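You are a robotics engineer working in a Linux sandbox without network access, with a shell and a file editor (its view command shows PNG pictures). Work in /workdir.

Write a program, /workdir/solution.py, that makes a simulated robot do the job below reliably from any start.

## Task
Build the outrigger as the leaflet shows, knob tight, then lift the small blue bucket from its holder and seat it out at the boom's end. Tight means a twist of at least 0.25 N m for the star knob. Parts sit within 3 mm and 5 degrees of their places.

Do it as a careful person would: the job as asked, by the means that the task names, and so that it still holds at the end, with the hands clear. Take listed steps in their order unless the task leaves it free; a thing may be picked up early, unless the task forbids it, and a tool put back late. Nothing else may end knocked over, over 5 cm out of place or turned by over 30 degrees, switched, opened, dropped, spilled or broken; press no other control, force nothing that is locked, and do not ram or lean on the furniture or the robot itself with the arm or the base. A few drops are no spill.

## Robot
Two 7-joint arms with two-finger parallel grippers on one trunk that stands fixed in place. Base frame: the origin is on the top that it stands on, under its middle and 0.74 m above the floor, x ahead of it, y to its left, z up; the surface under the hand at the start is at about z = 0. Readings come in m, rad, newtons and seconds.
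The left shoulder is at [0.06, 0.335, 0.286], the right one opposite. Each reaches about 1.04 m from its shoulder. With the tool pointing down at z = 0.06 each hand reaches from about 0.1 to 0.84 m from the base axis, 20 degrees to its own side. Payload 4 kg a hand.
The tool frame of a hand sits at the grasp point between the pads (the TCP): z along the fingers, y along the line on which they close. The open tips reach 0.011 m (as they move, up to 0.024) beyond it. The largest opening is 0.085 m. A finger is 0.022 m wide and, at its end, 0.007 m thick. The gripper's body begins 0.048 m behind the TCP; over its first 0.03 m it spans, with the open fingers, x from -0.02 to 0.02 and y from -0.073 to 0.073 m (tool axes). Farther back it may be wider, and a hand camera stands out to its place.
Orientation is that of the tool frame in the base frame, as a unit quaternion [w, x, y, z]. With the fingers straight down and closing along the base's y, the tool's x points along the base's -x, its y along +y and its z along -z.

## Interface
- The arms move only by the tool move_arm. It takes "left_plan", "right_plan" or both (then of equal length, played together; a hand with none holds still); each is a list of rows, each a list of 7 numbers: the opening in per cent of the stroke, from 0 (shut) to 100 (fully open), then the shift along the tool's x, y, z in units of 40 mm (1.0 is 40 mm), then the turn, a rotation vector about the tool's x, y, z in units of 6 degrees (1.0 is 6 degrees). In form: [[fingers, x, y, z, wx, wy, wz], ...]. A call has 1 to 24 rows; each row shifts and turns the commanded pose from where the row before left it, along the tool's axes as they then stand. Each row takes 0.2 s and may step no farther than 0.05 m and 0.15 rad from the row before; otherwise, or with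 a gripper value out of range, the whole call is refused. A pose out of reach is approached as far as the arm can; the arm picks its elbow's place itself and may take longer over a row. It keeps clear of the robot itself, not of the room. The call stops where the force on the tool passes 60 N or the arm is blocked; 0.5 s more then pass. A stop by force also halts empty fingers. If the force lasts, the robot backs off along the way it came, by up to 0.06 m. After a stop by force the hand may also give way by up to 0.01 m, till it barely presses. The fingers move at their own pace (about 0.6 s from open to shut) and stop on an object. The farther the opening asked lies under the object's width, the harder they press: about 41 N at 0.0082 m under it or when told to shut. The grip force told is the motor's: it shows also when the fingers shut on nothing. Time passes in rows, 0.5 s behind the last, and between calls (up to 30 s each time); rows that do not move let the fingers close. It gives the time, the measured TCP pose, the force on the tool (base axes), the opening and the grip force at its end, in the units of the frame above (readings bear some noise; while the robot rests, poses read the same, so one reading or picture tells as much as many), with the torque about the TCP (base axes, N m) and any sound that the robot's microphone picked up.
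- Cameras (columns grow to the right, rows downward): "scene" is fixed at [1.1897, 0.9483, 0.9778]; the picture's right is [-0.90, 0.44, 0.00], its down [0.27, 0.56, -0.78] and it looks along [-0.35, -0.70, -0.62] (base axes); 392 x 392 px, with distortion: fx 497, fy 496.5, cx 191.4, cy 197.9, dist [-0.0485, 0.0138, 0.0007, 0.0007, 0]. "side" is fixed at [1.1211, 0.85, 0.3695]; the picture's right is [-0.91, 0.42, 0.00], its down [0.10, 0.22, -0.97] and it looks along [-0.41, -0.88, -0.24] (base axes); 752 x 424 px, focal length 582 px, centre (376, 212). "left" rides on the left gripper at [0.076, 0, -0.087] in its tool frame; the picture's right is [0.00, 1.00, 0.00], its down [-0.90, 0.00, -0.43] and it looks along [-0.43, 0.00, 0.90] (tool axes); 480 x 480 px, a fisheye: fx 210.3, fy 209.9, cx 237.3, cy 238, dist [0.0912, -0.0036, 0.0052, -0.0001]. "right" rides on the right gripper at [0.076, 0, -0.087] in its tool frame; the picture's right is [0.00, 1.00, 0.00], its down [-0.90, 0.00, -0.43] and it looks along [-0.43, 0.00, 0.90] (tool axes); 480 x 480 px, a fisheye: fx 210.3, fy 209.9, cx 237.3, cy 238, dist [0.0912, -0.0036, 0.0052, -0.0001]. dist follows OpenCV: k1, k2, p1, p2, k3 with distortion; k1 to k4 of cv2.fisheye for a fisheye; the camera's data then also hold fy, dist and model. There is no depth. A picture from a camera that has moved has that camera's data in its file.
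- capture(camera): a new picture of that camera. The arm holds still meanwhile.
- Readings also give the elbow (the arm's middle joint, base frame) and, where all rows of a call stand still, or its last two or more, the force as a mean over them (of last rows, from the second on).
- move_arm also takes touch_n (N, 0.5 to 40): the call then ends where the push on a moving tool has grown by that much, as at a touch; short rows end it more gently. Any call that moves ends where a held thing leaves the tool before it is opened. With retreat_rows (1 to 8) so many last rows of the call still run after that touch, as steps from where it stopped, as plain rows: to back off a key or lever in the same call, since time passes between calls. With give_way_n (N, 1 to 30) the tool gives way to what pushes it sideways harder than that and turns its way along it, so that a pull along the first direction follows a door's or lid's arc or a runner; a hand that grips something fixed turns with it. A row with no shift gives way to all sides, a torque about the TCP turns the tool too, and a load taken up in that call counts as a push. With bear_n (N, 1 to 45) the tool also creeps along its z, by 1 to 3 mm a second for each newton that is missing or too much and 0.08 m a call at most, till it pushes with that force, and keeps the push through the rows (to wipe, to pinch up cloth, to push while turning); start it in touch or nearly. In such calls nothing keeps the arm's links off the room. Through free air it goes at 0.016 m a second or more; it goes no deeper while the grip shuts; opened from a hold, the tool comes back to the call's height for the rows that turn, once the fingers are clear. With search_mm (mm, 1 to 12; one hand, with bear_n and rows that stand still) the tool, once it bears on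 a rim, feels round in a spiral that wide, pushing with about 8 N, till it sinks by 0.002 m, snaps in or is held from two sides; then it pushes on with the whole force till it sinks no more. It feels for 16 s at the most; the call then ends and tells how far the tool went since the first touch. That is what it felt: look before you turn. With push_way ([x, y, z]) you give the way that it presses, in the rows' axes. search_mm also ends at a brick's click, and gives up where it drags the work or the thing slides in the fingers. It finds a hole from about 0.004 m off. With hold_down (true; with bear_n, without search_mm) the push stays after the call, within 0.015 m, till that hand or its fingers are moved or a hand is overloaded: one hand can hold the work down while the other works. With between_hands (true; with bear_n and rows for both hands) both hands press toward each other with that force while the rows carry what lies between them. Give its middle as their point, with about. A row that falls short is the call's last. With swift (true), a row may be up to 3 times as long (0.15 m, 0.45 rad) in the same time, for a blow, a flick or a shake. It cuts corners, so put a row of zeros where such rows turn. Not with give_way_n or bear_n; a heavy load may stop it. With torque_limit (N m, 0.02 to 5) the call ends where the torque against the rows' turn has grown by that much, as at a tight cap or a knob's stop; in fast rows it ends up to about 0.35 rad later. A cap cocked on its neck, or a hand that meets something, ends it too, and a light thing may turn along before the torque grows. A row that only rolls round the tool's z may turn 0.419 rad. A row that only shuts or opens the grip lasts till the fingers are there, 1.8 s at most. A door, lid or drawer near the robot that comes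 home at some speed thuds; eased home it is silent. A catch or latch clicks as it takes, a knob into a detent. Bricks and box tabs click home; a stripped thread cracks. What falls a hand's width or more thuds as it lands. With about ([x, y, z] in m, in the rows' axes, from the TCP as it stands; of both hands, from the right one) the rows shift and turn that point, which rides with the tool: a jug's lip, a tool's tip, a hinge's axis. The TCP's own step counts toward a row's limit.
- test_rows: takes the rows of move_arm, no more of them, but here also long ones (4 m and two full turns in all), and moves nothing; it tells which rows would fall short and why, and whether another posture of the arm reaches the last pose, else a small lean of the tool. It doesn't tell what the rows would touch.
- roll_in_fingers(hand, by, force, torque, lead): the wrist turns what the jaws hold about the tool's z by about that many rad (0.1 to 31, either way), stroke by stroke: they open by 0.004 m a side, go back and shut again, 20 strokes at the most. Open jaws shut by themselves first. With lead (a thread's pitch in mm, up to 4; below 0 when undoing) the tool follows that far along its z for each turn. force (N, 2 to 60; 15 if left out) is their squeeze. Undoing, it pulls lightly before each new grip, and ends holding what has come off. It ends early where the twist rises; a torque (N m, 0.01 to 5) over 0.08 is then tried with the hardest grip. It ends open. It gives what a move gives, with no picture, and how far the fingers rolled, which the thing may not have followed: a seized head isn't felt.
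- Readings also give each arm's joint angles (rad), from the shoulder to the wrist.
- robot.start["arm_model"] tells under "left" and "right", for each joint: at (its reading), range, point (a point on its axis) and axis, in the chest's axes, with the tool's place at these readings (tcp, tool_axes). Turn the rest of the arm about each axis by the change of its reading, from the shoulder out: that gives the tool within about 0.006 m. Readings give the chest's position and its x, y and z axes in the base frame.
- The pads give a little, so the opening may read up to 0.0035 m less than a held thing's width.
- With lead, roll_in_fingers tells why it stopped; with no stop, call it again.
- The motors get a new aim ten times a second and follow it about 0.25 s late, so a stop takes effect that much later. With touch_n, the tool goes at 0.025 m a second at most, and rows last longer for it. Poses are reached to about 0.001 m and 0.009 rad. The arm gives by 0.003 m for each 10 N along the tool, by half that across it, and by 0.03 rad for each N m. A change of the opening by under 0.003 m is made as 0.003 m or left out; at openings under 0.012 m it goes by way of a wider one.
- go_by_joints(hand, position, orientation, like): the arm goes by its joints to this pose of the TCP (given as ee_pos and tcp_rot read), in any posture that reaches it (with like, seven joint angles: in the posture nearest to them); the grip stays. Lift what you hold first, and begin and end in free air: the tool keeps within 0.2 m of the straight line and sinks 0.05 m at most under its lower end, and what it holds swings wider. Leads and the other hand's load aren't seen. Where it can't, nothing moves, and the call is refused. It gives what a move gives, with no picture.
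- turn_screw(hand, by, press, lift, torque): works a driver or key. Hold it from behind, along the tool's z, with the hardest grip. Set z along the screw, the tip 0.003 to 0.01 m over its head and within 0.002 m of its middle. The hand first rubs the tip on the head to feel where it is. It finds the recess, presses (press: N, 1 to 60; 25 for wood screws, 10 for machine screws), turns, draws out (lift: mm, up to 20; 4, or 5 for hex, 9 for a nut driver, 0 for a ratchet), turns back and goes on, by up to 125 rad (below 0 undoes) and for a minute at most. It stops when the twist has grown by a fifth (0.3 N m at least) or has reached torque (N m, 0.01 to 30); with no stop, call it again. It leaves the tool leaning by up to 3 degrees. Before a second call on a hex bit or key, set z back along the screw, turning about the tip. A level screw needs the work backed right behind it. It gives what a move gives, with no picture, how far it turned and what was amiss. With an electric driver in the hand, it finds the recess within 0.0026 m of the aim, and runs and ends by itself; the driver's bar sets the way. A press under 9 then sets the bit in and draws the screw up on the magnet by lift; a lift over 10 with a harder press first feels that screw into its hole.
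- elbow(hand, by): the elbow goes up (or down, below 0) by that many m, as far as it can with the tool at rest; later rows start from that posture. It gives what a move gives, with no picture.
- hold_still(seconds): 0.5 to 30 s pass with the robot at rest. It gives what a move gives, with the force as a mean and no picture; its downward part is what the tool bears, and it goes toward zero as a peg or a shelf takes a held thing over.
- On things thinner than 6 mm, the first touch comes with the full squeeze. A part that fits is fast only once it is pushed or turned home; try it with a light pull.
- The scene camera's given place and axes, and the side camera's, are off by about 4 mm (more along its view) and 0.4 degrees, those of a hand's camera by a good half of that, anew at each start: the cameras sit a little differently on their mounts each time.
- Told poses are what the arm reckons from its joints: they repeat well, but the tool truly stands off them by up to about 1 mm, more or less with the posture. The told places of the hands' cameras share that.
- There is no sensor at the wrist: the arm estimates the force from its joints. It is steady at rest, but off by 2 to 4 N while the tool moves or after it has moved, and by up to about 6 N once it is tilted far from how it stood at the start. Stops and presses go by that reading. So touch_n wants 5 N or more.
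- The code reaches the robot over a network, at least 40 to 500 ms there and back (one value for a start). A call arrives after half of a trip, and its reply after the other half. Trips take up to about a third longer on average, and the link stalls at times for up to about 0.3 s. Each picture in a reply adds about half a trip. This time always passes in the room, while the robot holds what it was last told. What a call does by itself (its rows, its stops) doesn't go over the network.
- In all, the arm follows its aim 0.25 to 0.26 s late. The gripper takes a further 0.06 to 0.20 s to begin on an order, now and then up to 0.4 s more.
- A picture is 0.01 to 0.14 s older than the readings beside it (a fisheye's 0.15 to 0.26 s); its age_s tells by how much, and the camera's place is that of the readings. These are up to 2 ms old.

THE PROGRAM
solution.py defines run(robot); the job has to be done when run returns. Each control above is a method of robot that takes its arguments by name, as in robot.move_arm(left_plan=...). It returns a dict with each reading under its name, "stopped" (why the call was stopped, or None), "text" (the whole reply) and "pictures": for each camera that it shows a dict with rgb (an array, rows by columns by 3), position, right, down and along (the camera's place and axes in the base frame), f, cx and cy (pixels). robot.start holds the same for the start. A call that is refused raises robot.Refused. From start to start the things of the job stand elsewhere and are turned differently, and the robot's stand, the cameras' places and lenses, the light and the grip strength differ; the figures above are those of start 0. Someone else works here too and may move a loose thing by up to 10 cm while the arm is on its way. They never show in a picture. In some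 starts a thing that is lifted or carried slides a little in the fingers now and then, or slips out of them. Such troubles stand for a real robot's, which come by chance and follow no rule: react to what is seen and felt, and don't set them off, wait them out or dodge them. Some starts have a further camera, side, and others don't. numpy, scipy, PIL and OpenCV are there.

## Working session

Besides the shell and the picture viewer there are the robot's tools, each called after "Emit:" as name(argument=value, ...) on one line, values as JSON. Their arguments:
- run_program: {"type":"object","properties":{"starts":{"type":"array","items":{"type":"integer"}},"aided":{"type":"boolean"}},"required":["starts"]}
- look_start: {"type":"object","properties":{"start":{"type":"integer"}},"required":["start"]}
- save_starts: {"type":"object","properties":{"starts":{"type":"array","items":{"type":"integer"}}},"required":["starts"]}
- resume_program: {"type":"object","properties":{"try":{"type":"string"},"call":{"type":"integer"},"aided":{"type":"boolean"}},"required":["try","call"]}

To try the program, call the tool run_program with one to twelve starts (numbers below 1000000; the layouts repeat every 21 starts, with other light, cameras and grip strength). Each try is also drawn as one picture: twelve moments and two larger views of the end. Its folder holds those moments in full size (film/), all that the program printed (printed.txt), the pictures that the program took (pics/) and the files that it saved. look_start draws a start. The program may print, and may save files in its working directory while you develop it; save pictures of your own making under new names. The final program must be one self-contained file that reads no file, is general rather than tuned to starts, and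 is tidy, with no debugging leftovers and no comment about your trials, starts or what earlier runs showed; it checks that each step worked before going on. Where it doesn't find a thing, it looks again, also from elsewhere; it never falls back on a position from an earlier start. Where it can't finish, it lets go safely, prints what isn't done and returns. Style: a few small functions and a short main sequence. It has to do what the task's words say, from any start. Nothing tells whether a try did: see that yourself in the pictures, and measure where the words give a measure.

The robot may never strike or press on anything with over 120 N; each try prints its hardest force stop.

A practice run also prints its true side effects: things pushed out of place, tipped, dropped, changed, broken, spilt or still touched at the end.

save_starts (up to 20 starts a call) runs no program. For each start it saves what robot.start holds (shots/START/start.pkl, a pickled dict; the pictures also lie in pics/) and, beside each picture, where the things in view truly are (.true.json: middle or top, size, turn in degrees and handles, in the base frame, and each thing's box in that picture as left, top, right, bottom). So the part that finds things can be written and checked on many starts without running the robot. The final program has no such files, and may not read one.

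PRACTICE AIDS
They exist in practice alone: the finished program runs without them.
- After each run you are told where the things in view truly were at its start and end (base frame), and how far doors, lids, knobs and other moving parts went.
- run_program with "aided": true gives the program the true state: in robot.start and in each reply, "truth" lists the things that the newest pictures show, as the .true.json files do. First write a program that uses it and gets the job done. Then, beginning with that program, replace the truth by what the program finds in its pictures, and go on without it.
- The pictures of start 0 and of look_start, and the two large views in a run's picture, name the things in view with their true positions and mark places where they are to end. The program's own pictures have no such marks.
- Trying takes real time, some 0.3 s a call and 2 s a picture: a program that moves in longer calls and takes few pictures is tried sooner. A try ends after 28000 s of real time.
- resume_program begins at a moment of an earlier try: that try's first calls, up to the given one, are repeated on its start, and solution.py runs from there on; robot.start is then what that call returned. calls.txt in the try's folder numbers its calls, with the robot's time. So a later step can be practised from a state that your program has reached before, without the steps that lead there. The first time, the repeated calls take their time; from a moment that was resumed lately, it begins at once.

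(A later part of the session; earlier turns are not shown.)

```bash
cd /workdir && cat src/f_plan.py src/g_bench.py
```

```text
# ---------------------------------------------------------------- keeping clear

HEIGHTS = (0, 0.08, 0.11, 0.14, 0.17, 0.21, 0.26, 0.29, 0.32, 0.36, 0.41, 0.46)
# A detour: the share of the sweep at which it turns, and the wrist's distance from the shoulder there.
DETOURS = list(itertools.product((0.5, 0.25, 0.75, 0, 1), (None, 0.55, 0.48, 0.62, 0.69, 0.41, 0.33)))
# Ways to travel, the best first: room at the ends, least height, berth round the bucket, pace, detours.
Care = collections.namedtuple("Care", "room floor berth pace detours")
CARES = [Care(0.02, 0.1, 0.11, 1.0, DETOURS[:1]), Care(0.012, 0.1, 0.11, 0.6, DETOURS),
         Care(0.003, 0.045, 0.095, 0.4, DETOURS), Care(0.003, 0.045, 0.0, 0.4, DETOURS)]
# Where an idle hand may wait: the wrist's distance from the shoulder and the tool's height.
RESTS = [(0.36, 0.34), (0.42, 0.46), (0.55, 0.38)]


class Obstacles:
    def __init__(self, things):
        self.solids = np.vstack([thing.shape.solids for thing in things])
        self.frames = inv(np.array([thing.pose for thing in things for _ in thing.shape.solids]))

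    def distances(self, points):
        return gaps(np.swapaxes(apply(self.frames, points), 0, 1), self.solids).min(1)

    def clearance(self, arm, pose, points):
        """The least gap round the arm at this pose, and round points that ride with its tool."""
        balls = arm.bulk(pose)
        return min((self.distances(balls[:, :3]) - balls[:, 3]).min(), self.distances(apply(pose, points)).min())


@functools.cache
def finger_points(width):
    return np.vstack(gripper_pieces(width))


def arm_as_thing(arm):
    balls = np.vstack([arm.bulk(arm.tool), [*arm.tool[:3, 3] - 0.04 * arm.tool[:3, 2], 0.07]])
    return Thing("arm", np.eye(4), Shape([post(x, y, r, z - r, z + r) for x, y, z, r in balls]))


def route(arm, target, obstacles, lowest=0.0, mouth=None):
    """The lowest way up, across and down to a pose that keeps the arm and its load clear of things.

    The load goes round the bucket's mouth if it can: what fell in there could not be fetched out."""
    points = finger_points(max(arm.width, arm.opening * STROKE / 100))
    load = apply(arm.held, arm.load.shape.skin) if arm.load else np.zeros((0, 3))
    points, ends, start, goal = np.vstack([points, load]), (arm.aim, target), arm.posture_now(), arm.posture(target)
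    spare = [max(obstacles.clearance(arm, end, points) - 0.003, -1e-6) for end in ends]

    def passes(pose, care):
        need = min(0.02, *[care.room + length((pose - end)[:2, 3]) / 10 for end in ends])
        return (arm.reaches(pose) and apply(pose, points)[:, 2].min() > care.floor
                and (mouth is None or (length(apply(pose, load)[:, :2] - mouth) > care.berth).all())
                and obstacles.clearance(arm, pose, points) > need)

    for care, height in itertools.product(CARES, HEIGHTS):
        first, last = (arm.posture(arm.above(end, max(0, max(height, lowest) - end[2, 3]))) for end in ends)
        first[3] = start[3]
        if all(obstacles.clearance(arm, pose, points) > min(room, care.room)
               for leg, room in zip(([start, first], [last, goal]), spare) for pose in stepped(leg, arm.pose)):
            for share, radius in care.detours:
                via = first + share * (last - first)
                via[1] = radius or via[1]
                if all(passes(pose, care) for pose in stepped([first, via, last], arm.pose)[1:]):
                    return stepped([start, first, via, last, goal], arm.pose, min(care.pace, 0.7 if arm.load else 1.0))
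    raise Trouble(f"there is no clear way for the {arm.side} arm")


def separation(a, b):
    return (length(a[:, None, :3] - b[:, :3]) - a[:, 3:] - b[:, 3]).min()


def make_way(arm, swept, obstacles):
    """Takes an idle arm out of the space that the other one is about to sweep; tells whether it could."""
    if separation(arm.bulk(arm.tool), swept) > 0.1 and arm.tool[2, 3] > 0.28:
        return True
    bearings = np.sign(arm.shoulder[1]) * np.arange(-75, 136, 15)
    rests = [arm.pose((bearing, radius, z, 0, 0, 0)) for bearing in bearings for radius, z in RESTS]
    rests = [rest for rest in rests if min(separation(arm.bulk(rest), swept), obstacles.clearance(arm, rest, finger_points(STROKE))) > 0.03]
    for rest in sorted(rests, key=lambda pose: apart(pose, arm.tool) / 20 - min(separation(arm.bulk(pose), swept), 0.2))[:10]:
        with contextlib.suppress(Trouble):
            arm.play(route(arm, rest, obstacles, 0.32))
            return not arm.stopped
    return False


# ---------------------------------------------------------------- choosing a grasp

WIDTHS = {"riser": 0.036, "boom": 0.034, "knob": 0.04, "cross": 0.024, "sleeve": 0.0158, "bucket": 0.0087}
SYMMETRY = {"riser": 2, "boom": 1, "knob": 72, "cross": 4, "sleeve": 36, "bucket": 1}
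# How far the line of closing may slope on a flat part (degrees): as a rule, and at need.
ROLLS = {"riser": (9, 17), "boom": (9, 9), "cross": (0, 8), "knob": (0, 4)}
# Where the finger tips go on each part (the camera is on the side of x), and how little that is liked.
HOLDS = {"riser": [(frame(x, 0, 0.007), 15 * abs(x)) for x in (0, -0.025, 0.025, -0.05, 0.05)],
         "boom": [(frame(x, 0, 0.0015, yaw), 50 * abs(x - 0.003) + (yaw == 0) / 2)
                  for x in (0.003, -0.007, 0.013, -0.017, 0.023) for yaw in (180, 0)],
         "knob": [(frame(z=0.004), 0)],
         "cross": [(frame(0.045, 0, 0.003, yaw), (yaw == 0) * 1.5) for yaw in (180, 0)],
         "sleeve": [(frame(z=0.038), 0)],
         "bucket": [(frame(yaw=turn) @ frame(0, 0.072, 0.107, roll=-8.5) @ frame(yaw=yaw), abs(turn) / 150)
                    for turn in (-60, -40, -20, 0, 20, 40, 60, 160, 180, -160) for yaw in (0, 180)]}
# Where a fallen part can be pinched (the jaws close along y), how wide it is there, and how little that is liked.
PINCHES = {"riser": [(frame(x, 0, 0.016, roll=roll), span, 20 * abs(x))
                     for x in (0, -0.025, 0.025, -0.05, 0.05) for roll, span in ((0, 0.036), (90, 0.032))],
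           "boom": [(frame(x, 0, 0.006, roll=roll), span, 20 * abs(x))
                    for x in (0.003, -0.007, 0.013, -0.017, 0.023, -0.032, 0.038) for roll, span in ((0, 0.034), (90, 0.012))],
           "knob": [(turn @ frame(z=0.01), 0.04, 0) for turn in turns(24)[:12]],
           "cross": [(turn @ frame(0.045, 0, 0.007, roll=roll), span, 0) for turn in turns(4) for roll, span in ((0, 0.024), (90, 0.014))],
           "sleeve": [(turn @ frame(z=0.043), 0.0158, 0) for turn in turns(24)[:12]] + [(frame(z=0.029, roll=90), 0.058, 3)],
           "bucket": [(turn @ frame(0, 0.073, 0.118, roll=-8.5), 0.0087, 0) for turn in turns(24)]}
# Where the hands may meet to pass a part.
MEETINGS = np.array([frame(x, y, z, yaw) for x in (0.3, 0.42, 0.54) for y in (-0.3, -0.15, 0, 0.15, 0.3) for z in (0.18, 0.28, 0.38)
                     for yaw in range(-150, -29, 20)])
# The way of an opened hand from a part: how far it has drawn back, and how far it has then risen.
WAY_BACK = [(0.008, 0), (0.03, 0), (0.05, 0), (0.05, 0.04)]
Grasp = collections.namedtuple("Grasp", "pose cost span wide")
Plan = collections.namedtuple("Plan", "cost arm thing grasp pick place held then", defaults=[None])


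def grasp_at(hold, span, lean=0, roll=0, cost=0.0, margin=0.018):
    """The grasp whose lowest finger tip is level with a hold, the tool leaning away from its camera."""
    pose = frame(roll=roll) @ frame(pitch=-lean) @ DOWN @ frame(z=-0.015)
    return Grasp(hold @ raised(pose, -apply(pose, finger_points(span))[:, 2].min()), cost, span, span + margin + 0.016 * (span < 0.01))


def pinches(thing, leans, fine):
    """The ways to take a fallen part by a pair of its sides, with the hand clear of the rest of it."""
    least = min(abs((thing.pose @ place)[2, 1]) for place, _, _ in PINCHES[thing.name])
    rolls = (0, -12, 12) if fine and thing.name in ("riser", "boom") else (0,)
    depths = (0.009, 0.0045, -0.003) if thing.name == "riser" else (0.009, 0.0045)
    for (place, span, cost), side, lean, roll, depth in itertools.product(PINCHES[thing.name], turns(2), leans, rolls, depths):
        x, y, z = (thing.pose @ place)[2, :3]
        if abs(y) < least + 0.3:
            hold = place @ frame(pitch=np.degrees(np.arctan2(x, z))) @ side @ frame(z=-depth)
            grasp = grasp_at(hold, span, lean, roll, cost + 60 * (0.009 - depth) + abs(roll) / 6, 0.012 if fine and not roll else 0.018)
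            free = abs(grasp.pose[:3, 2] @ place[:3, 0]) < 0.8 or thing.name in ("knob", "sleeve")
            if free and (grasp.pose[2, 2] < 0 or thing.name != "bucket"):
                yield grasp


def grasps(thing, fine):
    """The ways to hold a part, in coarse or fine steps, with the tool's pose in the part's frame."""
    span, leans = WIDTHS[thing.name], range(-25, 66, 5) if fine else (0, 10, 20, 30, 40, 50, -15)
    if thing.tumbled:
        return list(pinches(thing, leans, fine))
    if thing.lies():
        across = [grasp_at(inv(LYING) @ frame(x, 0, 0.0012, 180), span, lean, roll, 40 * (0.014 - x) + abs(roll) / 12)
                  for x in (0.014, 0, -0.014) for lean in (leans if fine else (0, 15, 35, 45, 55)) for roll in (0, -12, 12)]
        return across + [grasp_at(inv(LYING) @ frame(0, y, 0.0012, 90), 0.058, lean, cost=2)
                         for y in (0, -0.006, 0.006) for lean in leans if fine]
    most = ROLLS.get(thing.name, (0, 0))[fine]
    return [grasp_at(hold, span, lean, roll, cost + abs(roll) / 2.5 + abs(lean) / 40)
            for hold, cost in HOLDS[thing.name] for lean in leans for roll in {0, *range(-most, most + 1, 2)}]


def lift_for(thing):
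    """How far a part has to go straight up to be free of what it stands on."""
    return 0.06 if thing.pose[2, 3] > 0.009 else 0.02


def strains(arm, poses, rise):
    return np.maximum(arm.strain(poses), arm.strain(raised(poses, rise)))


def best_pose(arm, poses, costs, grasp, obstacles, limit=np.inf):
    """(Cost, pose) for the cheapest of the poses where the opened hand has room to come and go, if one is under the limit."""
    best, points = (limit, None), finger_points(grasp.wide)
    for k in np.argsort(costs):
        if costs[k] >= best[0]:
            break
        if (apply(poses[k], points)[:, 2].min() > 0.001 and (arm.bulk(poses[k]) @ (0, 0, 1, -1)).min() > 0
                and obstacles.clearance(arm, poses[k], points) > 0.0005):
            room = min(obstacles.clearance(arm, raised(backed(poses[k], back), rise), points) for back, rise in WAY_BACK)
            if room > 0.003:
                best = min(best, (costs[k] + 120 * max(0.016 - room, 0), poses[k]), key=lambda option: option[0])
    return best


def plan_move(arms, thing, seats, entry, obstacles, fine=False):
    """The arm and the grasp that best take a part to one of its (pose, cost) seats, or None."""
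    aspects = inv(LYING) @ turns(2) @ LYING if thing.lies() else turns(1 if thing.tumbled else SYMMETRY[thing.name])
    ways, lift, (seats_at, dislikes) = grasps(thing, fine), lift_for(thing), map(np.array, zip(*seats))
    picks, best, least = thing.pose @ aspects @ np.reshape([grasp.pose for grasp in ways], (-1, 1, 4, 4)), None, np.inf
    options = [(costs + grasp.cost, arm, grasp, poses) for arm in arms for costs, grasp, poses in zip(strains(arm, picks, lift), ways, picks)]
    for costs, arm, grasp, poses in sorted(options, key=lambda option: option[0].min()):
        if costs.min() >= least - 0.4:
            break
        extras = dislikes + strains(arm, seats_at @ grasp.pose, entry)
        cost, pick = best_pose(arm, poses, costs + extras.min(), grasp, obstacles, least)
        if pick is not None:
            cost, place = best_pose(arm, seats_at @ grasp.pose, cost + extras - extras.min(), grasp, obstacles, least)
        if cost < least:
            best, least = Plan(cost, arm, thing, grasp, pick, place, inv(grasp.pose) if thing.lies() else inv(pick) @ thing.pose), cost
    return best if best or fine else plan_move(arms, thing, seats, entry, obstacles, True)


# ---------------------------------------------------------------- turning a part over

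def hands_apart(give, take):
    """Whether two hands can have hold of one part at once, and each open and draw back."""
    pieces = [np.vstack(pair) for pair in zip(gripper_pieces(give.grasp.span), gripper_pieces(give.grasp.wide))]
    solids = np.array([[*(piece.max(0) + piece.min(0)) / 2, *np.ptp(piece, axis=0) / 2, 0] for piece in pieces])
    points = np.vstack([finger_points(take.grasp.span), finger_points(take.grasp.wide)])
    return all(gaps(apply(frame(z=a) @ give.held @ inv(take.held) @ frame(z=-b), points)[:, None], solids).min() > 0.004
               for a, b in ((0, 0), (0.012, 0), (0, 0.012)))


def meeting(give, take, obstacles):
    """The best pose in the air for a part between two hands that lean alike, or None."""
    left, right = (inv(plan.held)[:3] for plan in sorted((give, take), key=lambda plan: plan.arm.side))
    across, up, axes = unit(left[:, 2] - right[:, 2]), -unit(left[:, 2] + right[:, 2]), np.eye(4)
    axes[:3] = np.c_[across, np.cross(up, across), up, (left + right)[:, 3] / 2]

    def tools(pose):
        return [(plan.arm, pose @ inv(plan.held) @ frame(z=-back)) for plan in (give, take) for back in (0, 0.11)]

    costs = sum(arm.strain(tool) for arm, tool in tools(MEETINGS @ inv(axes))) + 4 * apart(MEETINGS, take.place)
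    for pose in MEETINGS[costs.argsort()[:np.sum(costs < 15)]] @ inv(axes):
        skin = apply(pose, give.thing.shape.skin)
        if (skin[:, 2].min() > 0.11 and obstacles.distances(skin).min() > 0.04
                and all(obstacles.clearance(arm, tool, finger_points(STROKE)) > 0.03 for arm, tool in tools(pose))):
            return pose
    return None


def plan_handover(arms, thing, seats, obstacles):
    """A plan for one hand to hold a fallen part up, and then for the other to stand it on a seat; or None."""
    def feasible(part, places, rise):
        poses, dislikes = map(np.array, zip(*places))
        for arm, grasp in itertools.product(arms, grasps(part, False)):
            if part.tumbled or abs(grasp.pose[2, 1]) < 0.01:
                cost, pose = best_pose(arm, poses @ grasp.pose, dislikes + strains(arm, poses @ grasp.pose, rise), grasp, obstacles)
                if cost < np.inf:
                    yield Plan(cost + grasp.cost / 2, arm, part, grasp, pose, pose, inv(grasp.pose))

    gives = list(feasible(thing, [(thing.pose, 0)], lift_for(thing)))
    takes = [take._replace(held=take.held @ turn) for take in feasible(Thing(thing.name, np.eye(4)), seats, 0.01)
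             for turn in turns(min(SYMMETRY[thing.name], 12))]
    pairs = [(give.cost + take.cost + 5 * (1 - give.held[2, :3] @ take.held[2, :3]), give, take) for give in gives for take in takes
             if give.arm is not take.arm and -0.6 < give.held[2, :3] @ take.held[2, :3] < 0.5]
    ordered = (pair for pair in sorted(pairs, key=lambda pair: pair[0]) if hands_apart(*pair[1:]))
    for _, give, take in itertools.islice(ordered, 60):
        pose = meeting(give, take, obstacles)
        if pose is not None:
            return give._replace(place=pose @ inv(give.held), then=take._replace(pick=pose @ inv(take.held)))
    return None
# ---------------------------------------------------------------- the bench

# Places to look down from, in the plate's frame: a first round, then one from elsewhere and lower.
STATIONS = [[(-0.22, -0.08, 0.32), (0.04, -0.1, 0.32), (0.28, -0.06, 0.32), (0.48, 0.0, 0.32), (0.15, 0.14, 0.32)],
            [(-0.25, 0.15, 0.32), (-0.1, -0.2, 0.2), (0.16, -0.2, 0.2), (0.45, -0.2, 0.2), (0.4, 0.2, 0.32), (0.2, 0.05, 0.24)]]
# Out of bounds, in the plate's frame: the wall behind it, what lies beyond the table's edge, and all that is far off.
LIMITS = Shape([block(-0.67, 0, 0.3, 3, 0, 1.2), block(0, -1.27, 3, 2, -0.1, 0), block(0, 1.5, 3, 2, -0.1, 0)])
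TABLE = polygon([(-0.45, -0.27), (0.7, -0.27), (0.7, 0.5), (-0.45, 0.5)], 0, 0.02)
COUNTS = {"leaflet": 1, "bucket": 1, "strip": 1, "cross": 1, "knob": 1, "boom": 1, "riser": 1, "sleeve": 4}


class Bench:
    """Both arms, and what is known of the things on the table."""

    def __init__(self, robot):
        self.robot, self.things, self.earlier, self.views = robot, [], [], []
        self.arms = [Arm(robot, side) for side in ("left", "right")]
        columns = [post(*arm.shoulder[:2], 0.055, 0, 0.35) for arm in self.arms]
        self.fixtures = [Thing("trunk", np.eye(4), Shape(columns + [post(0, 0, 0.06, 0, 0.14), post(0, 0, 0.025, 0, 1.0)]))]

    def named(self, name, seated=None):
        return [thing for thing in self.things if thing.name == name and seated in (None, thing.seated)]

    def other(self, arm):
        return self.arms[arm is self.arms[0]]

    def obstacles(self, *but, more=()):
        return Obstacles([thing for thing in self.fixtures + self.things if thing not in but] + list(more))

    def cross_to(self, arm, target, lowest=0.0):
        """Takes an arm to a pose, clear of the things; the other arm makes way or is gone round."""
        idle, mouth = self.other(arm), next((thing.pose[:2, 3] for thing in self.named("bucket") if thing is not arm.load), None)
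        path = route(arm, target, self.obstacles(arm.load), lowest, mouth)
        load = apply(arm.held, arm.load.shape.skin[::4]) if arm.load else np.zeros((0, 3))
        swept = np.vstack([np.vstack([arm.bulk(pose), np.insert(apply(pose, load), 3, 0, axis=1)]) for pose in path])
        if idle.load or not make_way(idle, swept, self.obstacles(more=[arm_as_thing(arm)])):
            path = route(arm, target, self.obstacles(arm.load, more=[arm_as_thing(idle)]), lowest, mouth)
        arm.play(path)
        if arm.stopped:
            raise Trouble(arm.stopped.split(";")[0].split(": ")[-1])

    def way_out(self, arm):
        """The level shift that best takes a load out from under the work, so that it can rise; as a rule none."""
        points = apply(raised(arm.tool, 0.006), np.vstack([finger_points(arm.width)[::3], apply(arm.held, surface(arm.load.shape)[0])]))
        things, work = self.obstacles(arm.load), Obstacles([thing for thing in self.things if thing.seated])

        def rubbing(shift):
            level = np.mean([np.sum(things.distances(points + share * shift) < 0.003) for share in np.linspace(0.1, 1, 10)])
            upward = sum(np.sum(work.distances(points + shift + z * UP) < 0.005) for z in np.arange(0, 0.12, 0.01))
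            return (1 + level) * length(shift) + upward / 100

        shifts = np.vstack([0 * UP] + [circle(0, 0, radius, 0, 12) for radius in (0.015, 0.03, 0.05, 0.08, 0.12)])
        return min(shifts, key=rubbing) if rubbing(0 * UP) else 0 * UP

    def travel(self, arm, target, lowest=0.0):
        """Takes an arm to a pose in the posture that the plans count on: facing forward, the elbow high."""
        if arm.mirrored() and not arm.load:
            with contextlib.suppress(Trouble, self.robot.Refused):
                self.cross_to(arm, arm.above(arm.aim, 0.42 - arm.aim[2, 3]))
                arm.face_forward()
        self.cross_to(arm, target, lowest)
        arm.raise_elbow()

    def look_over(self, point):
        """A picture, if one can be had, with a hand's camera over a point and its tool at that height."""
        obstacles, options = self.obstacles(), []
        for arm, twist, turn, z in itertools.product(self.arms, (0, -60, 60), (0, -15, 15), {point[2], max(point[2], 0.32)}):
            out = point[:2] - arm.shoulder[:2]
            pose = arm.above(arm.pose((heading(out) + turn, max(length(out) - 0.07, 0.33), z, twist, 0, 0)), 0)
            cost = length((pose @ arm.mount)[:2, 3] - point[:2]) + 0.02 * arm.strain(pose) + (z - point[2]) / 2
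            if cost < np.inf and obstacles.clearance(arm, pose, finger_points(STROKE)) > 0.03:
                options.append((cost, arm, pose))
        for _, arm, pose in sorted(options, key=lambda option: option[0])[:6]:
            with contextlib.suppress(Trouble):
                self.travel(arm, pose, pose[2, 3])
                return [arm.look().behind(arm_as_thing(self.other(arm)).hulls())]
        return []

    def look_past(self, arm, part):
        """What a hand's camera sees of a part, past others of its kind and past the work that overhangs it."""
        hulls = [hull for thing in self.things if thing is not part for hull in thing.hulls()
                 if thing.name == part.name or thing.seated and hull[:, 2].min() > part.middle()[2]]
        return arm.look().behind(hulls)

    def look_at(self, thing):
        return self.look_over(np.array([*thing.middle()[:2], np.vstack(thing.hulls())[:, 2].max() + 0.165]))

    def find_plate(self):
        """Finds the fixed plate, which sets the place of the work and its limits."""
        pictures, hands = self.robot.start["pictures"], [arm.side for arm in self.arms]
        views = [arm.look(pictures[arm.side]) for arm in self.arms] + [View(pictures[key]) for key in pictures if key not in hands]
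        for x, y in ((0.45, 0), (0.4, -0.3), (0.4, 0.3), (0.3, -0.5), (0.3, 0.5), (0, 0)):
            share, self.plate = plate_in(views)
            if share > 0.75:
                self.things, self.plate.seated = [self.plate], True
                return self.fixtures.append(Thing("limits", self.plate.pose, LIMITS))
            views += self.look_over(np.array([x, y, 0.32])) if x else []
        raise Trouble("the plate was not found")

    def survey(self):
        """Looks over the table and finds anew all that is loose; looks again from elsewhere for what is missing."""
        self.views, self.earlier = [], list(self.things)
        for stations in STATIONS:
            for station in stations:
                self.views += self.look_over(apply(self.plate.pose, np.array(station)))
            self.sort_out(self.views)
            if all(len(self.named(name)) == count for name, count in COUNTS.items() if name != "strip"):
                return

    def sort_out(self, views):
        """Finds the loose things in pictures, the large ones first, so that what they hide is left out."""
        self.things = [thing for thing in self.things if thing.seated or thing.name == "holder"]
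        built = [hull for thing in self.things if thing.name in WIDTHS for hull in thing.hulls()]
        views = [view.behind(built) for view in views]
        if not built:
            self.plate.refit(views)
        for name, count in COUNTS.items():
            if len(self.named(name)) < count:
                self.find(views, name, count)
            for lost in self.earlier:
                if lost.name == name and name in WIDTHS and len(self.named(name)) < count and not self.stayed(lost, self.things):
                    self.things += self.inspect(lost, self.views)
            if name != "strip":
                views = [view.behind([hull for thing in self.named(name, False) for hull in thing.hulls()]) for view in views]

    @staticmethod
    def stayed(thing, others):
        return any(other.name == thing.name and not other.tumbled and apart(other.pose, thing.pose) < 0.006 for other in others)

    def find(self, views, name, count):
        """Adds the things of one kind that pictures show. A doubtful one has to pass a closer look.

        A part that has moved may have turned over, which does not show from above."""
        for score, thing in candidates(views, name, apply(self.plate.pose, np.array([0.12, 0, 0])), 0.62, self.things + self.fixtures):
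            if score < 0.16 or len(self.named(name)) == count:
                return
            if taken(thing.middle(), self.things + self.fixtures):
                continue
            if name in WIDTHS and name != "sleeve" and len(self.earlier) > 1 and not self.stayed(thing, self.earlier):
                self.things += self.inspect(thing, self.views)
            elif name in ("leaflet", "bucket") or score > 0.5 and not thing.lies() or thing.refit(self.look_at(thing)) > 0.6:
                self.things.append(thing)
                if name == "bucket":
                    turn_to_handle(views + self.look_at(thing), thing)
                if name == "bucket" and thing.pose[2, 3] > 0.007:
                    self.things = [other for other in self.things if other.name != "holder"] + [Thing("holder", raised(thing.pose, -0.014))]

    def bare(self, views, name):
        """Pictures of the table top alone, less the leaflet and the known things that share a colour with a part."""
        known = self.things + [thing for thing in self.earlier if not self.named(thing.name) and thing.name != name]
        alike = [other for other in LOOKS if other == "leaflet" or set(LOOKS[other][0].split()) & set(LOOKS[name][0].split())]
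        hulls = [hull for thing in known if thing.name in alike for hull in thing.hulls()]
        return [view.within(apply(self.plate.pose, TABLE)).behind(hulls) for view in views]

    def inspect(self, thing, views=()):
        """Looks from three sides where a part is guessed to be, or where pictures show it near there; gives it, if so, as a list."""
        if views:
            views = sorted(views, key=lambda view: length(view.pose[:3, 3] - thing.middle()))[:3]
            share, thing = fallen(views, self.bare(views, thing.name), thing)
            if share < 0.4:
                return []
        x, y, z = thing.middle()
        height = max(0.13 + thing.shape.radius / 2, z + 0.12) + 0.1 * (thing.name == "bucket")
        close = [view for turn in turns(3) for view in self.look_over(apply(frame(x, y, height) @ turn, np.array([0.11, 0, 0])))]
        share, thing = fallen(close, self.bare(close, thing.name), thing) if len(close) > 1 else (0, thing)
        if share > 0.55 and thing.name == "bucket":
            turn_to_handle(close, thing)
        return [thing] if share > 0.55 and not taken(thing.middle(), self.named(thing.name)) else []

    def free_spots(self, thing, goal, reserved):
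        """(Pose, cost) seats on bare table amid the known things, clear of them and of reserved room; the roomy and near first."""
        outline = cv2.convexHull(np.float32([other.pose[:2, 3] for other in self.things] + [arm.shoulder[:2] for arm in self.arms]))
        obstacles, spots = self.obstacles(thing, more=reserved), []
        foot = np.unique((thing.shape.skin * (100, 100, 0)).round(), axis=0) / 100
        for cell in grid(goal[:3, 3], 0.6)[::7, ::7].reshape(-1, 3):
            if cv2.pointPolygonTest(outline, tuple(cell[:2]), True) > 0.01 and obstacles.distances(cell[None]) > 0.02:
                poses, way = frame(*cell) @ turns(12), length(cell - goal[:3, 3]) + length(cell - thing.middle()) / 2
                rooms = obstacles.distances(apply(poses, foot).reshape(-1, 3)).reshape(12, -1).min(1)
                bare = evidence(self.views, apply(poses, foot), "table").min(1) > 0
                spots += [(pose, 3 * way + 50 * max(0.04 - room, 0)) for pose, room in zip(poses[bare], rooms[bare]) if room > 0.012]
        spots.sort(key=lambda spot: spot[1])
        return [(pose, cost - spots[0][1]) for pose, cost in spots[:150]]
```

```bash
cd /workdir && ls runs | tail -14 && wc -l runs/040_start4009/log.txt && cut -c1-200 runs/040_start4009/log.txt | grep -n -v "^ *play\|^ *look" | tail -70; cat wrap.py | head -120
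```

```text
038_start2057
038_start2061
040_start1021
040_start4000
040_start4001
040_start4002
040_start4003
040_start4004
040_start4005
040_start4006
040_start4007
040_start4008
040_start4009
040_start4010
561 runs/040_start4009/log.txt
492:  #510 t1700 move_arm {'left_plan': 21} p[-215.   805.5  378.4] F[-0.5  1.7  0.1] w33.6  
493:  #511 t1704 move_arm {'right_plan': 16} p[230.4 162.1 319.5] F[ 1.4 -0.3 -0.9] w34.4  
494:  #513 t1708 move_arm {'right_plan': 13} p[ 430.2 -113.   331.1] F[2.1 1.6 0.6] w34.4  
495:  #514 t1712 move_arm {'right_plan': 13} p[ 419.9 -329.7  340.1] F[1.3 1.6 0.2] w34.4  
496:  #515 t1716 move_arm {'left_plan': 17} p[305.4 754.3 357.9] F[-0.6 -0.1 -2. ] w33.6  
497:  #516 t1720 move_arm {'left_plan': 16} p[483.8 272.9 339. ] F[-0.9  2.2 -1.1] w33.6  
498:  #517 t1724 move_arm {'left_plan': 16} p[209.1  -6.9 321.5] F[0.5 1.8 0.2] w33.6  
499:  #519 t1729 move_arm {'right_plan': 8} p[ 506.7 -344.6  315.2] F[ 1.9 -0.5  0.8] w34.4  
500:  #521 t1735 move_arm {'left_plan': 15} p[407.2 235.8 339.5] F[-1.5 -0.3 -0.4] w33.6  
501:  #522 t1739 move_arm {'right_plan': 18} p[248.7 -51.1 181.4] F[2.4 0.5 0.4] w34.4  
502:refit[83] sleeve share 0.00 moved [ 0.  0.  0. -0.  0. -0.] at [181.8  74.7   8.   86.2  56.5 -86.2] ERR [ 0.4  0.1 -0.1]
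503:  #524 t1742 move_arm {'right_plan': 6} p[259.2 -46.7 180.4] F[0.8 0.2 0.4] w34.4  
504:refit[84] sleeve share 0.00 moved [ 0.  0. -0. -0.  0. -0.] at [176.5  63.3   8.   85.8  56.9 -85.8] ERR [ -4.7 -11.4  -0.1]
505:fallen[85] sleeve 3 views share 0.61 [170.  48.   8.] tilt 90 slopes [-90.   0.] T TRUE tilt 90 err [-0.  0. -0.]
506:  #526 t1750 move_arm {'right_plan': 8} p[348.7 -43.4 133.8] F[1.5 0.  1.5] w34.4  
507:  #528 t1755 move_arm {'right_plan': 17} p[ 407.6 -235.3  341.1] F[2.  0.4 0.5] w34.4  
508:  #529 t1759 move_arm {'left_plan': 17} p[183.2  24.3 134.6] F[0.1 0.5 0.9] w33.6  
509:  #531 t1763 move_arm {'left_plan': 14} p[198.5  -4.  170.2] F[-1.2  3.3 -0.4] w33.6  
510:  #532 t1766 move_arm {'left_plan': 13} p[205.  -24.1 134.3] F[-1.2 -0.2  0.5] w33.6  
511:  #533 t1769 elbow {'hand': 'left', 'by': 0.25} p[205.5 -24.2 134. ] F[-1.4  0.6 -0.2] w33.6 q[ 1.1  0.4 -0.1  2.   0.   0.8  1. ]  ['left hand out of reach, approached as far as the arm can: row 1']
512:fallen[86] sleeve 3 views share 0.80 [170.  49.   8.] tilt 90 slopes [-90.   0.] T TRUE tilt 90 err [-1. -0. -0.]
513:survey 5 views; plate [442.08 -80.01  -0.09   0.    -0.   135.04]; plate* [0, 0, 0, 0]; cross* [205, 1, 56, -90]; knob* [-46, 1, 56, -146]; boom* [70, 1, 44, 0]; riser* [-1, 1, 12, 0]; sleeve* [205, 7
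514:plan_step none [0.0s]
515:plan_handover none [0.4s]
516:set_aside sleeve False [2.3s]
517:fit_part TROUBLE there is no way to bring the sleeve to its seat
518:  #535 t1779 move_arm {'left_plan': 10} p[205.3 -24.4 199.9] F[-0.2  2.4 -2. ] w33.6  
519:  #536 t1784 move_arm {'left_plan': 21} p[302.5  63.  293. ] F[-1.   0.3 -1.1] w33.6  
520:refit[87] sleeve share 0.50 moved [ 0.2 -0.9  0.   0.   0.   0. ] at [130.1   0.4  70.    0.   -0.  -89.8] ERR [-74.3  73.4  -0.1]
521:  #538 t1788 move_arm {'right_plan': 11} p[ 586.7 -196.3  319.5] F[ 2.7  0.6 -0.2] w34.4  
522:  #539 t1790 elbow {'hand': 'right', 'by': 0.25} p[ 586.9 -196.3  319.7] F[ 2.6  0.9 -0.3] w34.4 q[ 0.5  0.6  0.5  1.  -0.3  1.6  0.2]  ['right hand out of reach, approached as far as the arm can: row
523:  #541 t1793 move_arm {'left_plan': 10} p[428.5  61.  319.4] F[-2.4  0.4 -1.4] w33.6  
524:  #543 t1798 move_arm {'left_plan': 14} p[468.6 475.6 401.3] F[-0.6  1.1 -0.9] w33.6  
525:  #544 t1803 move_arm {'left_plan': 13} p[269.5 694.4 461.1] F[-0.2  1.4 -0.5] w33.6  
526:  #545 t1807 move_arm {'right_plan': 19} p[257.2  97.6 319.7] F[ 0.5 -0.4  0.9] w34.4  
527:  #547 t1813 move_arm {'left_plan': 21} p[-215.7  805.3  377.6] F[ 0.2  0.6 -1.2] w33.6  
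528:  #548 t1817 move_arm {'right_plan': 16} p[230.2 161.5 319.7] F[ 1.6 -0.3  0.5] w34.4  
529:  #550 t1821 move_arm {'right_plan': 13} p[ 430.2 -112.8  332.2] F[ 0.2  0.9 -0.6] w34.4  
530:  #551 t1825 move_arm {'right_plan': 13} p[ 420.5 -330.   340.7] F[ 1.4  0.7 -0.5] w34.4  
531:  #552 t1829 move_arm {'left_plan': 17} p[305.3 757.  358.1] F[-2.2  1.3 -1.2] w33.6  
532:  #553 t1833 move_arm {'left_plan': 16} p[482.8 273.3 336.8] F[-0.5  1.9 -0.7] w33.6  
533:  #554 t1837 move_arm {'left_plan': 16} p[209.5  -9.4 320.4] F[-1.   0.8 -1.2] w33.6  
534:  #556 t1842 move_arm {'right_plan': 8} p[ 506.8 -343.   314.2] F[0.4 1.  0.2] w34.4  
535:  #558 t1848 move_arm {'left_plan': 15} p[407.5 236.6 340.4] F[-1.8 -0.8 -1.2] w33.6  
536:  #559 t1852 move_arm {'right_plan': 18} p[249.  -51.  182.2] F[ 1.8  0.  -0.3] w34.4  
537:refit[88] sleeve share 0.00 moved [ 0. -0.  0. -0. -0. -0.] at [181.6  74.7   8.   86.1  56.6 -86.1] ERR [ 0.3  0.1 -0.1]
538:  #561 t1855 move_arm {'right_plan': 6} p[256.2 -48.3 180.9] F[ 1.1  0.  -0.4] w34.4  
539:refit[89] sleeve share 0.00 moved [ 0. -0.  0.  0.  0.  0.] at [178.1  66.3   8.   86.3  56.4 -86.3] ERR [-3.3 -8.3 -0.1]
540:  #563 t1860 move_arm {'right_plan': 17} p[ 408.1 -235.9  339.7] F[2.4 0.7 0.3] w34.4  
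541:  #564 t1864 move_arm {'left_plan': 14} p[236.9  51.7 180. ] F[-0.1  1.8  0.4] w33.6  
542:refit[90] sleeve share 0.00 moved [ 0. -0.  0.  0. -0.  0.] at [190.8  93.2   8.   87.3  55.6 -87.3] ERR [ 8.7 18.9 -0.1]
543:fallen[91] sleeve 3 views share 0.38 [324. 211.  84.] tilt 80 slopes [29. 59.] T TRUE tilt 0 err [-180.  -12.  -15.]
544:  #566 t1872 move_arm {'left_plan': 12} p[314.5  74.8 339.7] F[-2.5  0.2 -1. ] w33.6  
545:  #567 t1874 move_arm {'right_plan': 9} p[ 443.  -357.9  320.1] F[0.  1.3 0.2] w34.4  
546:  #569 t1879 move_arm {'left_plan': 15} p[593.5  27.1 200.1] F[-2.3  1.3 -0.8] w33.6  
547:  #571 t1883 move_arm {'left_plan': 13} p[404.2 199.  200.5] F[ 0.1  0.  -0.9] w33.6  
548:  #573 t1889 move_arm {'left_plan': 23} p[254.7 758.4 351.9] F[-0.1  0.6 -1.1] w33.6  
549:  #574 t1894 move_arm {'left_plan': 22} p[-328.6  719.2  380.1] F[-0.2  2.2 -0.7] w33.6  
550:  #575 t1898 move_arm {'right_plan': 14} p[462.   60.3 243.3] F[ 1.4  1.6 -0.1] w34.4  
551:  #576 t1902 move_arm {'right_plan': 14} p[245.4 312.  202.3] F[ 0.7 -1.4  0.3] w34.4  
552:  #578 t1906 move_arm {'right_plan': 17} p[231.2 -34.2 241.3] F[ 1.1 -1.1  0. ] w34.4  
553:  #580 t1914 move_arm {'right_plan': 20} p[ 506.5 -344.2  315.5] F[ 2.   0.2 -1.6] w34.4  
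554:  #582 t1920 move_arm {'right_plan': 18} p[248.6 -51.6 180.1] F[ 1.8 -0.4 -0.4] w34.4  
555:refit[92] sleeve share 0.97 moved [ 0.   0.7 -0.2  0.3  0.  -0. ] at [182.6  74.8   8.   86.5  56.3 -86.5] ERR [ 1.   0.3 -0.1]
556:survey 10 views; plate [442.08 -80.01  -0.09   0.    -0.   135.04]; plate* [0, 0, 0, 0]; cross* [205, 1, 56, -90]; knob* [-46, 1, 56, -146]; boom* [70, 1, 44, 0]; riser* [-1, 1, 12, 0]; sleeve* [205, 
557:plan_step none [0.4s]
558:set_aside sleeve False [2.4s]
559:fit_part TROUBLE there is no way to bring the sleeve to its seat
560:  #584 t1926 move_arm {'right_plan': 7} p[248.9 -51.6 199.9] F[ 1.   0.5 -0.3] w34.4  
561:END calls 584 t 1926 wall 1342
# development wrapper: logs calls and fits
import dev, os, time, pickle, traceback, numpy as np
from dev import *
N=[0]; B=[None]; T0=time.time()
def log(*a):
    with open('log.txt','a') as f: print(*a,file=f)
def rel(T):
    b=B[0]
    return P(inv(b.plate.pose)@T).round(1) if b is not None and hasattr(b,'plate') else P(T).round(1)
class Spy:
    def __init__(s,r): s.r=r; s.start=r.start; s.Refused=r.Refused; s.last=r.start; s.all={}
    def __getattr__(s,k):
        f=getattr(s.r,k)
        def g(**kw):
            N[0]+=1; rep=f(**kw); s.last=rep if 't' in rep else s.last
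            side=kw.get('hand') or kw.get('camera') or ('left' if 'left_plan' in kw else 'right')
            short={a:(len(v) if a.endswith('plan') else np.round(v,2).tolist() if isinstance(v,(list,float)) else v) for a,v in kw.items()}
            if side in('left','right') and side+'_ee_pos' in rep and k!='capture':
                log(f"  #{N[0]} t{rep['t']:.0f} {k} {short} p{np.array(rep[side+'_ee_pos'])*1000} F{np.array(rep[side+'_force'])} w{rep[side+'_gripper_width']*1000:.1f}"+(f" q{np.array(rep[side+'_joint angles']).round(1)}" if k in('go_by_joints','elbow') or rep['stopped'] and 'touch_n' not in kw and 'bear_n' not in kw else ''),(rep['stopped'] or '').replace('the force on the tool changed by as much as was asked','TOUCH').split('; the commanded')[0],[l for l in rep['text'].split('\n') if not l.startswith(('left_','right_','chest','t:','stopped','left joints','right joints'))] or '')
            if 'truth' in rep and rep['truth']:
                s.truth=rep['truth']
                for name in {t['name'] for t in s.truth}:
                    ts=[t for t in s.truth if t['name']==name]
                    if name!='guide sleeve' or len(ts)==4:
                        for j,t in enumerate(ts): s.all[name,j]=t
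            return rep
        return g
def trace(owner,name,fmt):
    f=getattr(owner,name)
    def g(*a,**k):
        t=time.time()
        try: r=f(*a,**k)
        except Trouble as e:
            log(f'{name} TROUBLE {e}'); raise
        try: s=fmt(r,*a,**k)
        except Exception as e: s='fmt '+repr(e)
        if s: log(name,s,f'[{time.time()-t:.1f}s]')
        return r
    setattr(owner,name,g)
_init=Bench.__init__
def init(s,r): B[0]=s; _init(s,r)
Bench.__init__=init
K=[0]; QUIET=[False]; SPY=[None]
TN={'riser':('riser block',.016),'boom':('boom',.0125),'cross':('carrier cross',.024),'bucket':('small bucket',.068),'sleeve':('guide sleeve',.029),'knob':('star knob',.009)}
def terr(thing,axes=None):
    tr=getattr(SPY[0],'truth',None)
    if not tr or thing.name not in TN: return ''
    n,h=TN[thing.name]; c=apply(thing.pose,np.array([0,0,h])); ts=[np.array(t['centre']) for t in tr if t['name']==n]
    if not ts: return ''
    e=c-min(ts,key=lambda t:length(t-c))
    return f' ERR {((e if axes is None else e@axes[:3,:3])*1000).round(1)}'

_refit=Thing.refit
def refit(s,views,*a,**k):
    before=s.pose; share=_refit(s,views,*a,**k)
    if len(views)==1:
        K[0]+=1; log(f'refit[{K[0]}] {s.name} share {share:.2f} moved {mm(difference(before,s.pose)).round(1)} at {rel(s.pose)}'+terr(s,B[0].plate.pose if hasattr(B[0],'plate') else None))
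        cv2.imwrite(f'fit{K[0]:02d}_{s.name}.jpg',draw(views[0],[(s.shape,s.pose)],2))
        pickle.dump((views[0].picture,views[0].pose,views[0].clear>0,s.name,before,s.pose),open(f'fit{K[0]:02d}.pkl','wb'))
    return share
Thing.refit=refit
_mh=dev.measure_hold
def mh(bench,arm):
    before=arm.held; v=_mh(bench,arm); K[0]+=1
    log(f'hold[{K[0]}] {arm.load.name} moved {mm(difference(before,arm.held)).round(1)} w {arm.width*1000:.1f}'+terr(arm.load,B[0].plate.pose))
    cv2.imwrite(f'fit{K[0]:02d}_hold_{arm.load.name}.jpg',draw(v,[(arm.load.shape,arm.load.pose)],2))
    pickle.dump((v.picture,v.pose,arm.tool,arm.width,arm.load.name,before,arm.held),open(f'hold{K[0]:02d}.pkl','wb'))
    return v
dev.measure_hold=mh
trace(Bench,'find_plate',lambda r,b:str(P(b.plate.pose)))
trace(Bench,'survey',lambda r,b,*a:f'{len(b.views)} views; plate {P(b.plate.pose)}; '+'; '.join(f'{t.name}{"*"*int(t.seated)} {rel(t.pose)[[0,1,2,5]].round().astype(int).tolist()}{"L"*int(t.lies())}{"T"*int(t.tumbled)}' for t in b.things))
_so=Bench.sort_out; SN=[0]
def so(b,views):
    SN[0]+=1; pickle.dump((b.plate.pose,[(t.name,t.pose,t.seated) for t in b.things],[(v.picture,v.pose,v.clear>0) for v in views]),open(f'survey{SN[0]:02d}.pkl','wb'))
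    return _so(b,views)
Bench.sort_out=so
def planfmt(p,*a,**k):
    return 'none' if not p else f'{p.thing.name} {p.arm.side} cost {p.cost:.1f} pick {p.arm.posture(p.pick)} place {p.arm.posture(p.place)}'
trace(dev,'plan_step',planfmt)
trace(dev,'set_aside',lambda r,b,t,*a:f'{t.name} {r}')
trace(dev,'fit_part',lambda r,b,s:f'=== {s.name} DONE {rel(r.pose)}')
trace(dev,'settle',lambda r,*a:f'{r and r.side}')
trace(dev,'tighten',lambda r,*a:'=== DONE')
_fallen=dev.fallen
def desc(t): T=t.pose; return f"{rel(frame(*t.middle()))[:3].round()} tilt {np.degrees(np.arccos(T[2,2].clip(-1,1))):.0f} slopes {np.degrees(np.arcsin(T[2,:2].clip(-1,1))).round()} {'T' if t.tumbled else 'up'}"
def fallen(views,bare,guess):
    name,centre,known=guess.name,guess.pose,B[0].things+[t for t in B[0].earlier if not B[0].named(t.name) and t.name!=guess.name]
    share,t=_fallen(views,bare,guess); K[0]+=1
    tr=[x for x in getattr(SPY[0],'all',{}).values() if x['name']==TN[name][0]]; tr=sorted(tr,key=lambda x:length(x['centre']-t.middle()))[:1]
    log(f'fallen[{K[0]}] {name} {len(views)} views share {share:.2f} {desc(t)}'+(f" TRUE tilt {tr[0].get('tilt',0)} err {((apply(t.pose,np.array([0,0,TN[name][1]]))-tr[0]['centre'])*1000).round()}" if tr else ''))
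    cv2.imwrite(f'fit{K[0]:02d}_fallen_{name}.jpg',np.hstack([draw(v,[(t.shape,t.pose)],1) for v in views]))
    pickle.dump(([(v.picture,v.pose,v.clear>0) for v in views],name,centre,[(k.name,k.pose) for k in known],t.pose,tr),open(f'fallen{K[0]:02d}.pkl','wb'))
    return share,t
dev.fallen=fallen
trace(dev,'hand_over',lambda r,b,g,t:f'=== {g.thing.name} {g.arm.posture(g.place)} {t.arm.posture(t.pick)}')
trace(dev,'plan_handover',lambda p,*a:planfmt(p) if not p else planfmt(p)+' THEN '+planfmt(p.then))
def go(robot,fn=None):
    spy=SPY[0]=Spy(robot)
    try: (fn or dev.run)(spy)
    except Exception: log(traceback.format_exc()); print(traceback.format_exc()[-600:])
    log(f'END calls {N[0]} t {spy.last["t"]:.0f} wall {time.time()-T0:.0f}')
trace(dev,'rake_in',lambda r,b,t:f'{t.name} {r}')
_wo=Bench.way_out
def wo(b,arm):
    r=_wo(b,arm)
    if r.any(): log('WAYOUT',arm.load.name,(r*1000).round())
    return r
Bench.way_out=wo
```

```bash
cd /workdir && n=$(grep -n "=== cross DONE" runs/040_start4009/log.txt | cut -d: -f1); sed -n "$n,\$p" runs/040_start4009/log.txt | cut -c1-170 | awk '/not on its seat/{print; exit} {print}' | tail -42; ls runs/040_start4009 | grep -v "^fit\|pkl" 
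```

```text
plan_step sleeve right cost 0.9 pick [51.96  0.5   0.06 -1.14 -0.   -0.  ] place [61.68  0.39  0.13  3.6  -0.    0.  ] [0.7s]
  #139 t545 move_arm {'left_plan': 20} p[407.2 422.3 341.3] F[ 1.   1.2 -0.6] w33.6  
  #140 t549 move_arm {'right_plan': 17} p[368.7  61.2 111.3] F[ 0.4 -0.1  0.4] w33.6  
refit[31] sleeve share 0.92 moved [-0.1 -0.1 -0.   0.   0.   0.5] at [ 153.6  -46.9    0.1   -0.     0.  -133.8] ERR [ 0.8 -0.1 -0. ]
  #142 t552 move_arm {'right_plan': 7} p[366.9  61.2  87.5] F[0.7 0.  0.8] w33.6  
  #143 t554 move_arm {'right_plan': 7, 'touch_n': 10} p[367.1  61.5  62.4] F[ 0.9 -0.3  1. ] w33.6  
  #144 t556 move_arm {'right_plan': 4} p[367.1  61.5  62.4] F[ 1.  -0.3  1.1] w15.6  
  #145 t558 move_arm {'right_plan': 7} p[367.4  61.6  82. ] F[ 0.8 -0.8  0.5] w15.6  
hold[32] sleeve moved [-0.3 -0.2  0.4 -0.3  0.2  0. ] w 15.6 ERR [ 0.3 -0.6 -0. ]
  #147 t563 move_arm {'right_plan': 15} p[245.   11.4 190.7] F[2.4 0.4 0.8] w15.2  
hold[33] sleeve moved [ 0.3  0.3  1.7  0.3 -0.3  0. ] w 15.2 ERR [ 0.4 -0.4  0.4]
refit[34] cross share 0.94 moved [-0.8 -0.4 -0.  -0.  -0.  -0.1] at [204.7   1.8  56.    0.   -0.  -89.8] ERR [-0.4  0.5 -0.1]
  #149 t566 move_arm {'right_plan': 7, 'touch_n': 12} p[243.   11.4 170.5] F[ 1.8 -1.8  0.5] w15.2  
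  #150 t569 move_arm {'right_plan': 8, 'touch_n': 8} p[243.7  10.7 129.1] F[ 1.7 -1.1  2.2] w15.2  
  #151 t571 move_arm {'right_plan': 4} p[243.7  10.7 129.1] F[ 1.8 -0.9  1.5] w34.4  
  #152 t573 move_arm {'right_plan': 7} p[243.   10.9 154.2] F[ 1.3 -0.3 -1. ] w34.4  
  #153 t575 move_arm {'right_plan': 8} p[243.4  11.3 183.3] F[0.8 0.  0.4] w34.4  
refit[35] sleeve share 0.95 moved [ 0.2  0.7  0.  -0.   0.  -0. ] at [ 205.    75.4   70.     0.    -0.  -119.9] ERR [ 0.5 -0.1 -0.1]
fit_part === sleeve DONE [ 205.    75.4   70.     0.    -0.  -119.9] [27.7s]
plan_step sleeve right cost 2.1 pick [ 69.77   0.57   0.06  99.42 -30.    -0.  ] place [ 70.3    0.38   0.13 -75.01 -30.     0.  ] [0.2s]
  #155 t582 move_arm {'left_plan': 23} p[ 59.6 880.3 379.4] F[ 0.5  0.  -2.2] w33.6  
  #156 t587 move_arm {'right_plan': 19} p[190.4 210.7 410.9] F[ 1.8  0.4 -1. ] w34.4  
  #157 t591 move_arm {'right_plan': 19} p[104.2 233.9 114.6] F[ 2.1  0.  -1.7] w34.4  
refit[36] sleeve share 1.00 moved [-0.1 -0.1 -0.  -0.  -0.   0.1] at [ 466.4   20.3    0.1   -0.     0.  -135.8] ERR [ 0.4  0.1 -0. ]
  #159 t594 move_arm {'right_plan': 7} p[104.7 233.5  89.7] F[ 0.1  0.4 -0.6] w34.4  
  #160 t597 move_arm {'right_plan': 7, 'touch_n': 10} p[104.3 233.7  64.7] F[ 1.8 -0.3 -0.3] w34.4  
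  #161 t598 move_arm {'right_plan': 4} p[104.4 233.9  65.1] F[ 1.6 -0.5  0.1] w15.2  
  #162 t601 move_arm {'right_plan': 7} p[104.6 233.7  84.3] F[ 0.5  0.2 -2.3] w15.2  
hold[37] sleeve moved [ 0.3 -0.5 -0.2 -0.1  0.3  0. ] w 15.2 ERR [0.  0.5 0.5]
  #164 t607 move_arm {'right_plan': 20} p[ 95.8 115.9 209.3] F[ 1.5  0.4 -0.1] w15.2  
  #165 t612 move_arm {'right_plan': 19} p[285.7 121.3 210.9] F[ 0.9 -0.1  1.4] w15.2  
  #166 t616 move_arm {'right_plan': 19} p[341.7  12.5 193.1] F[ 1.9 -1.2  1.2] w15.2  
  #167 t619 elbow {'hand': 'right', 'by': 0.25} p[341.7  12.4 193.2] F[ 1.9 -1.3  1.2] w15.2 q[ 1.6  0.4  0.5  2.   0.5  0.7 -1.6]  ['right hand out of reach, approached 
hold[38] sleeve moved [ -6.1   1.4 -13.2   0.1  -0.   -0. ] w 15.2 ERR [ -5.2  -4.2 -12.9]
refit[39] cross share 0.41 moved [ 0.7  0.4  0.   0.   0.  -0.2] at [205.5   0.2  56.    0.   -0.  -90. ] ERR [ 1.1 -0.4 -0.1]
  #169 t622 move_arm {'right_plan': 6, 'touch_n': 12} p[335.7  13.2 188.2] F[ 2.2 -2.5  1.3] w15.2  
  #170 t624 move_arm {'right_plan': 8, 'touch_n': 8} p[336.4  13.6 168.9] F[ 2.4 -1.5  1.2] w15.2 stopped in row 4 (right hand): TOUCH 
  #171 t625 move_arm {'right_plan': 4} p[336.3  13.6 169. ] F[ 2.5 -1.4  0.2] w34.4  
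  #172 t628 move_arm {'right_plan': 7} p[335.7  14.  193.5] F[ 1.8 -0.7  0.7] w34.4  
  #173 t630 move_arm {'right_plan': 8} p[335.5  13.3 223.9] F[ 2.3 -1.3  0.2] w34.4  
refit[40] sleeve share 0.06 moved [ 4.2 -2.1 -0.   0.  -0.   0. ] at [135.3   2.5  70.   -0.   -0.   50.2] ERR [-69.2 -73.   -0.1]
fit_part TROUBLE the sleeve is not on its seat
calls.txt
film
film.png
log.txt
pics
printed.txt
solution.py
```

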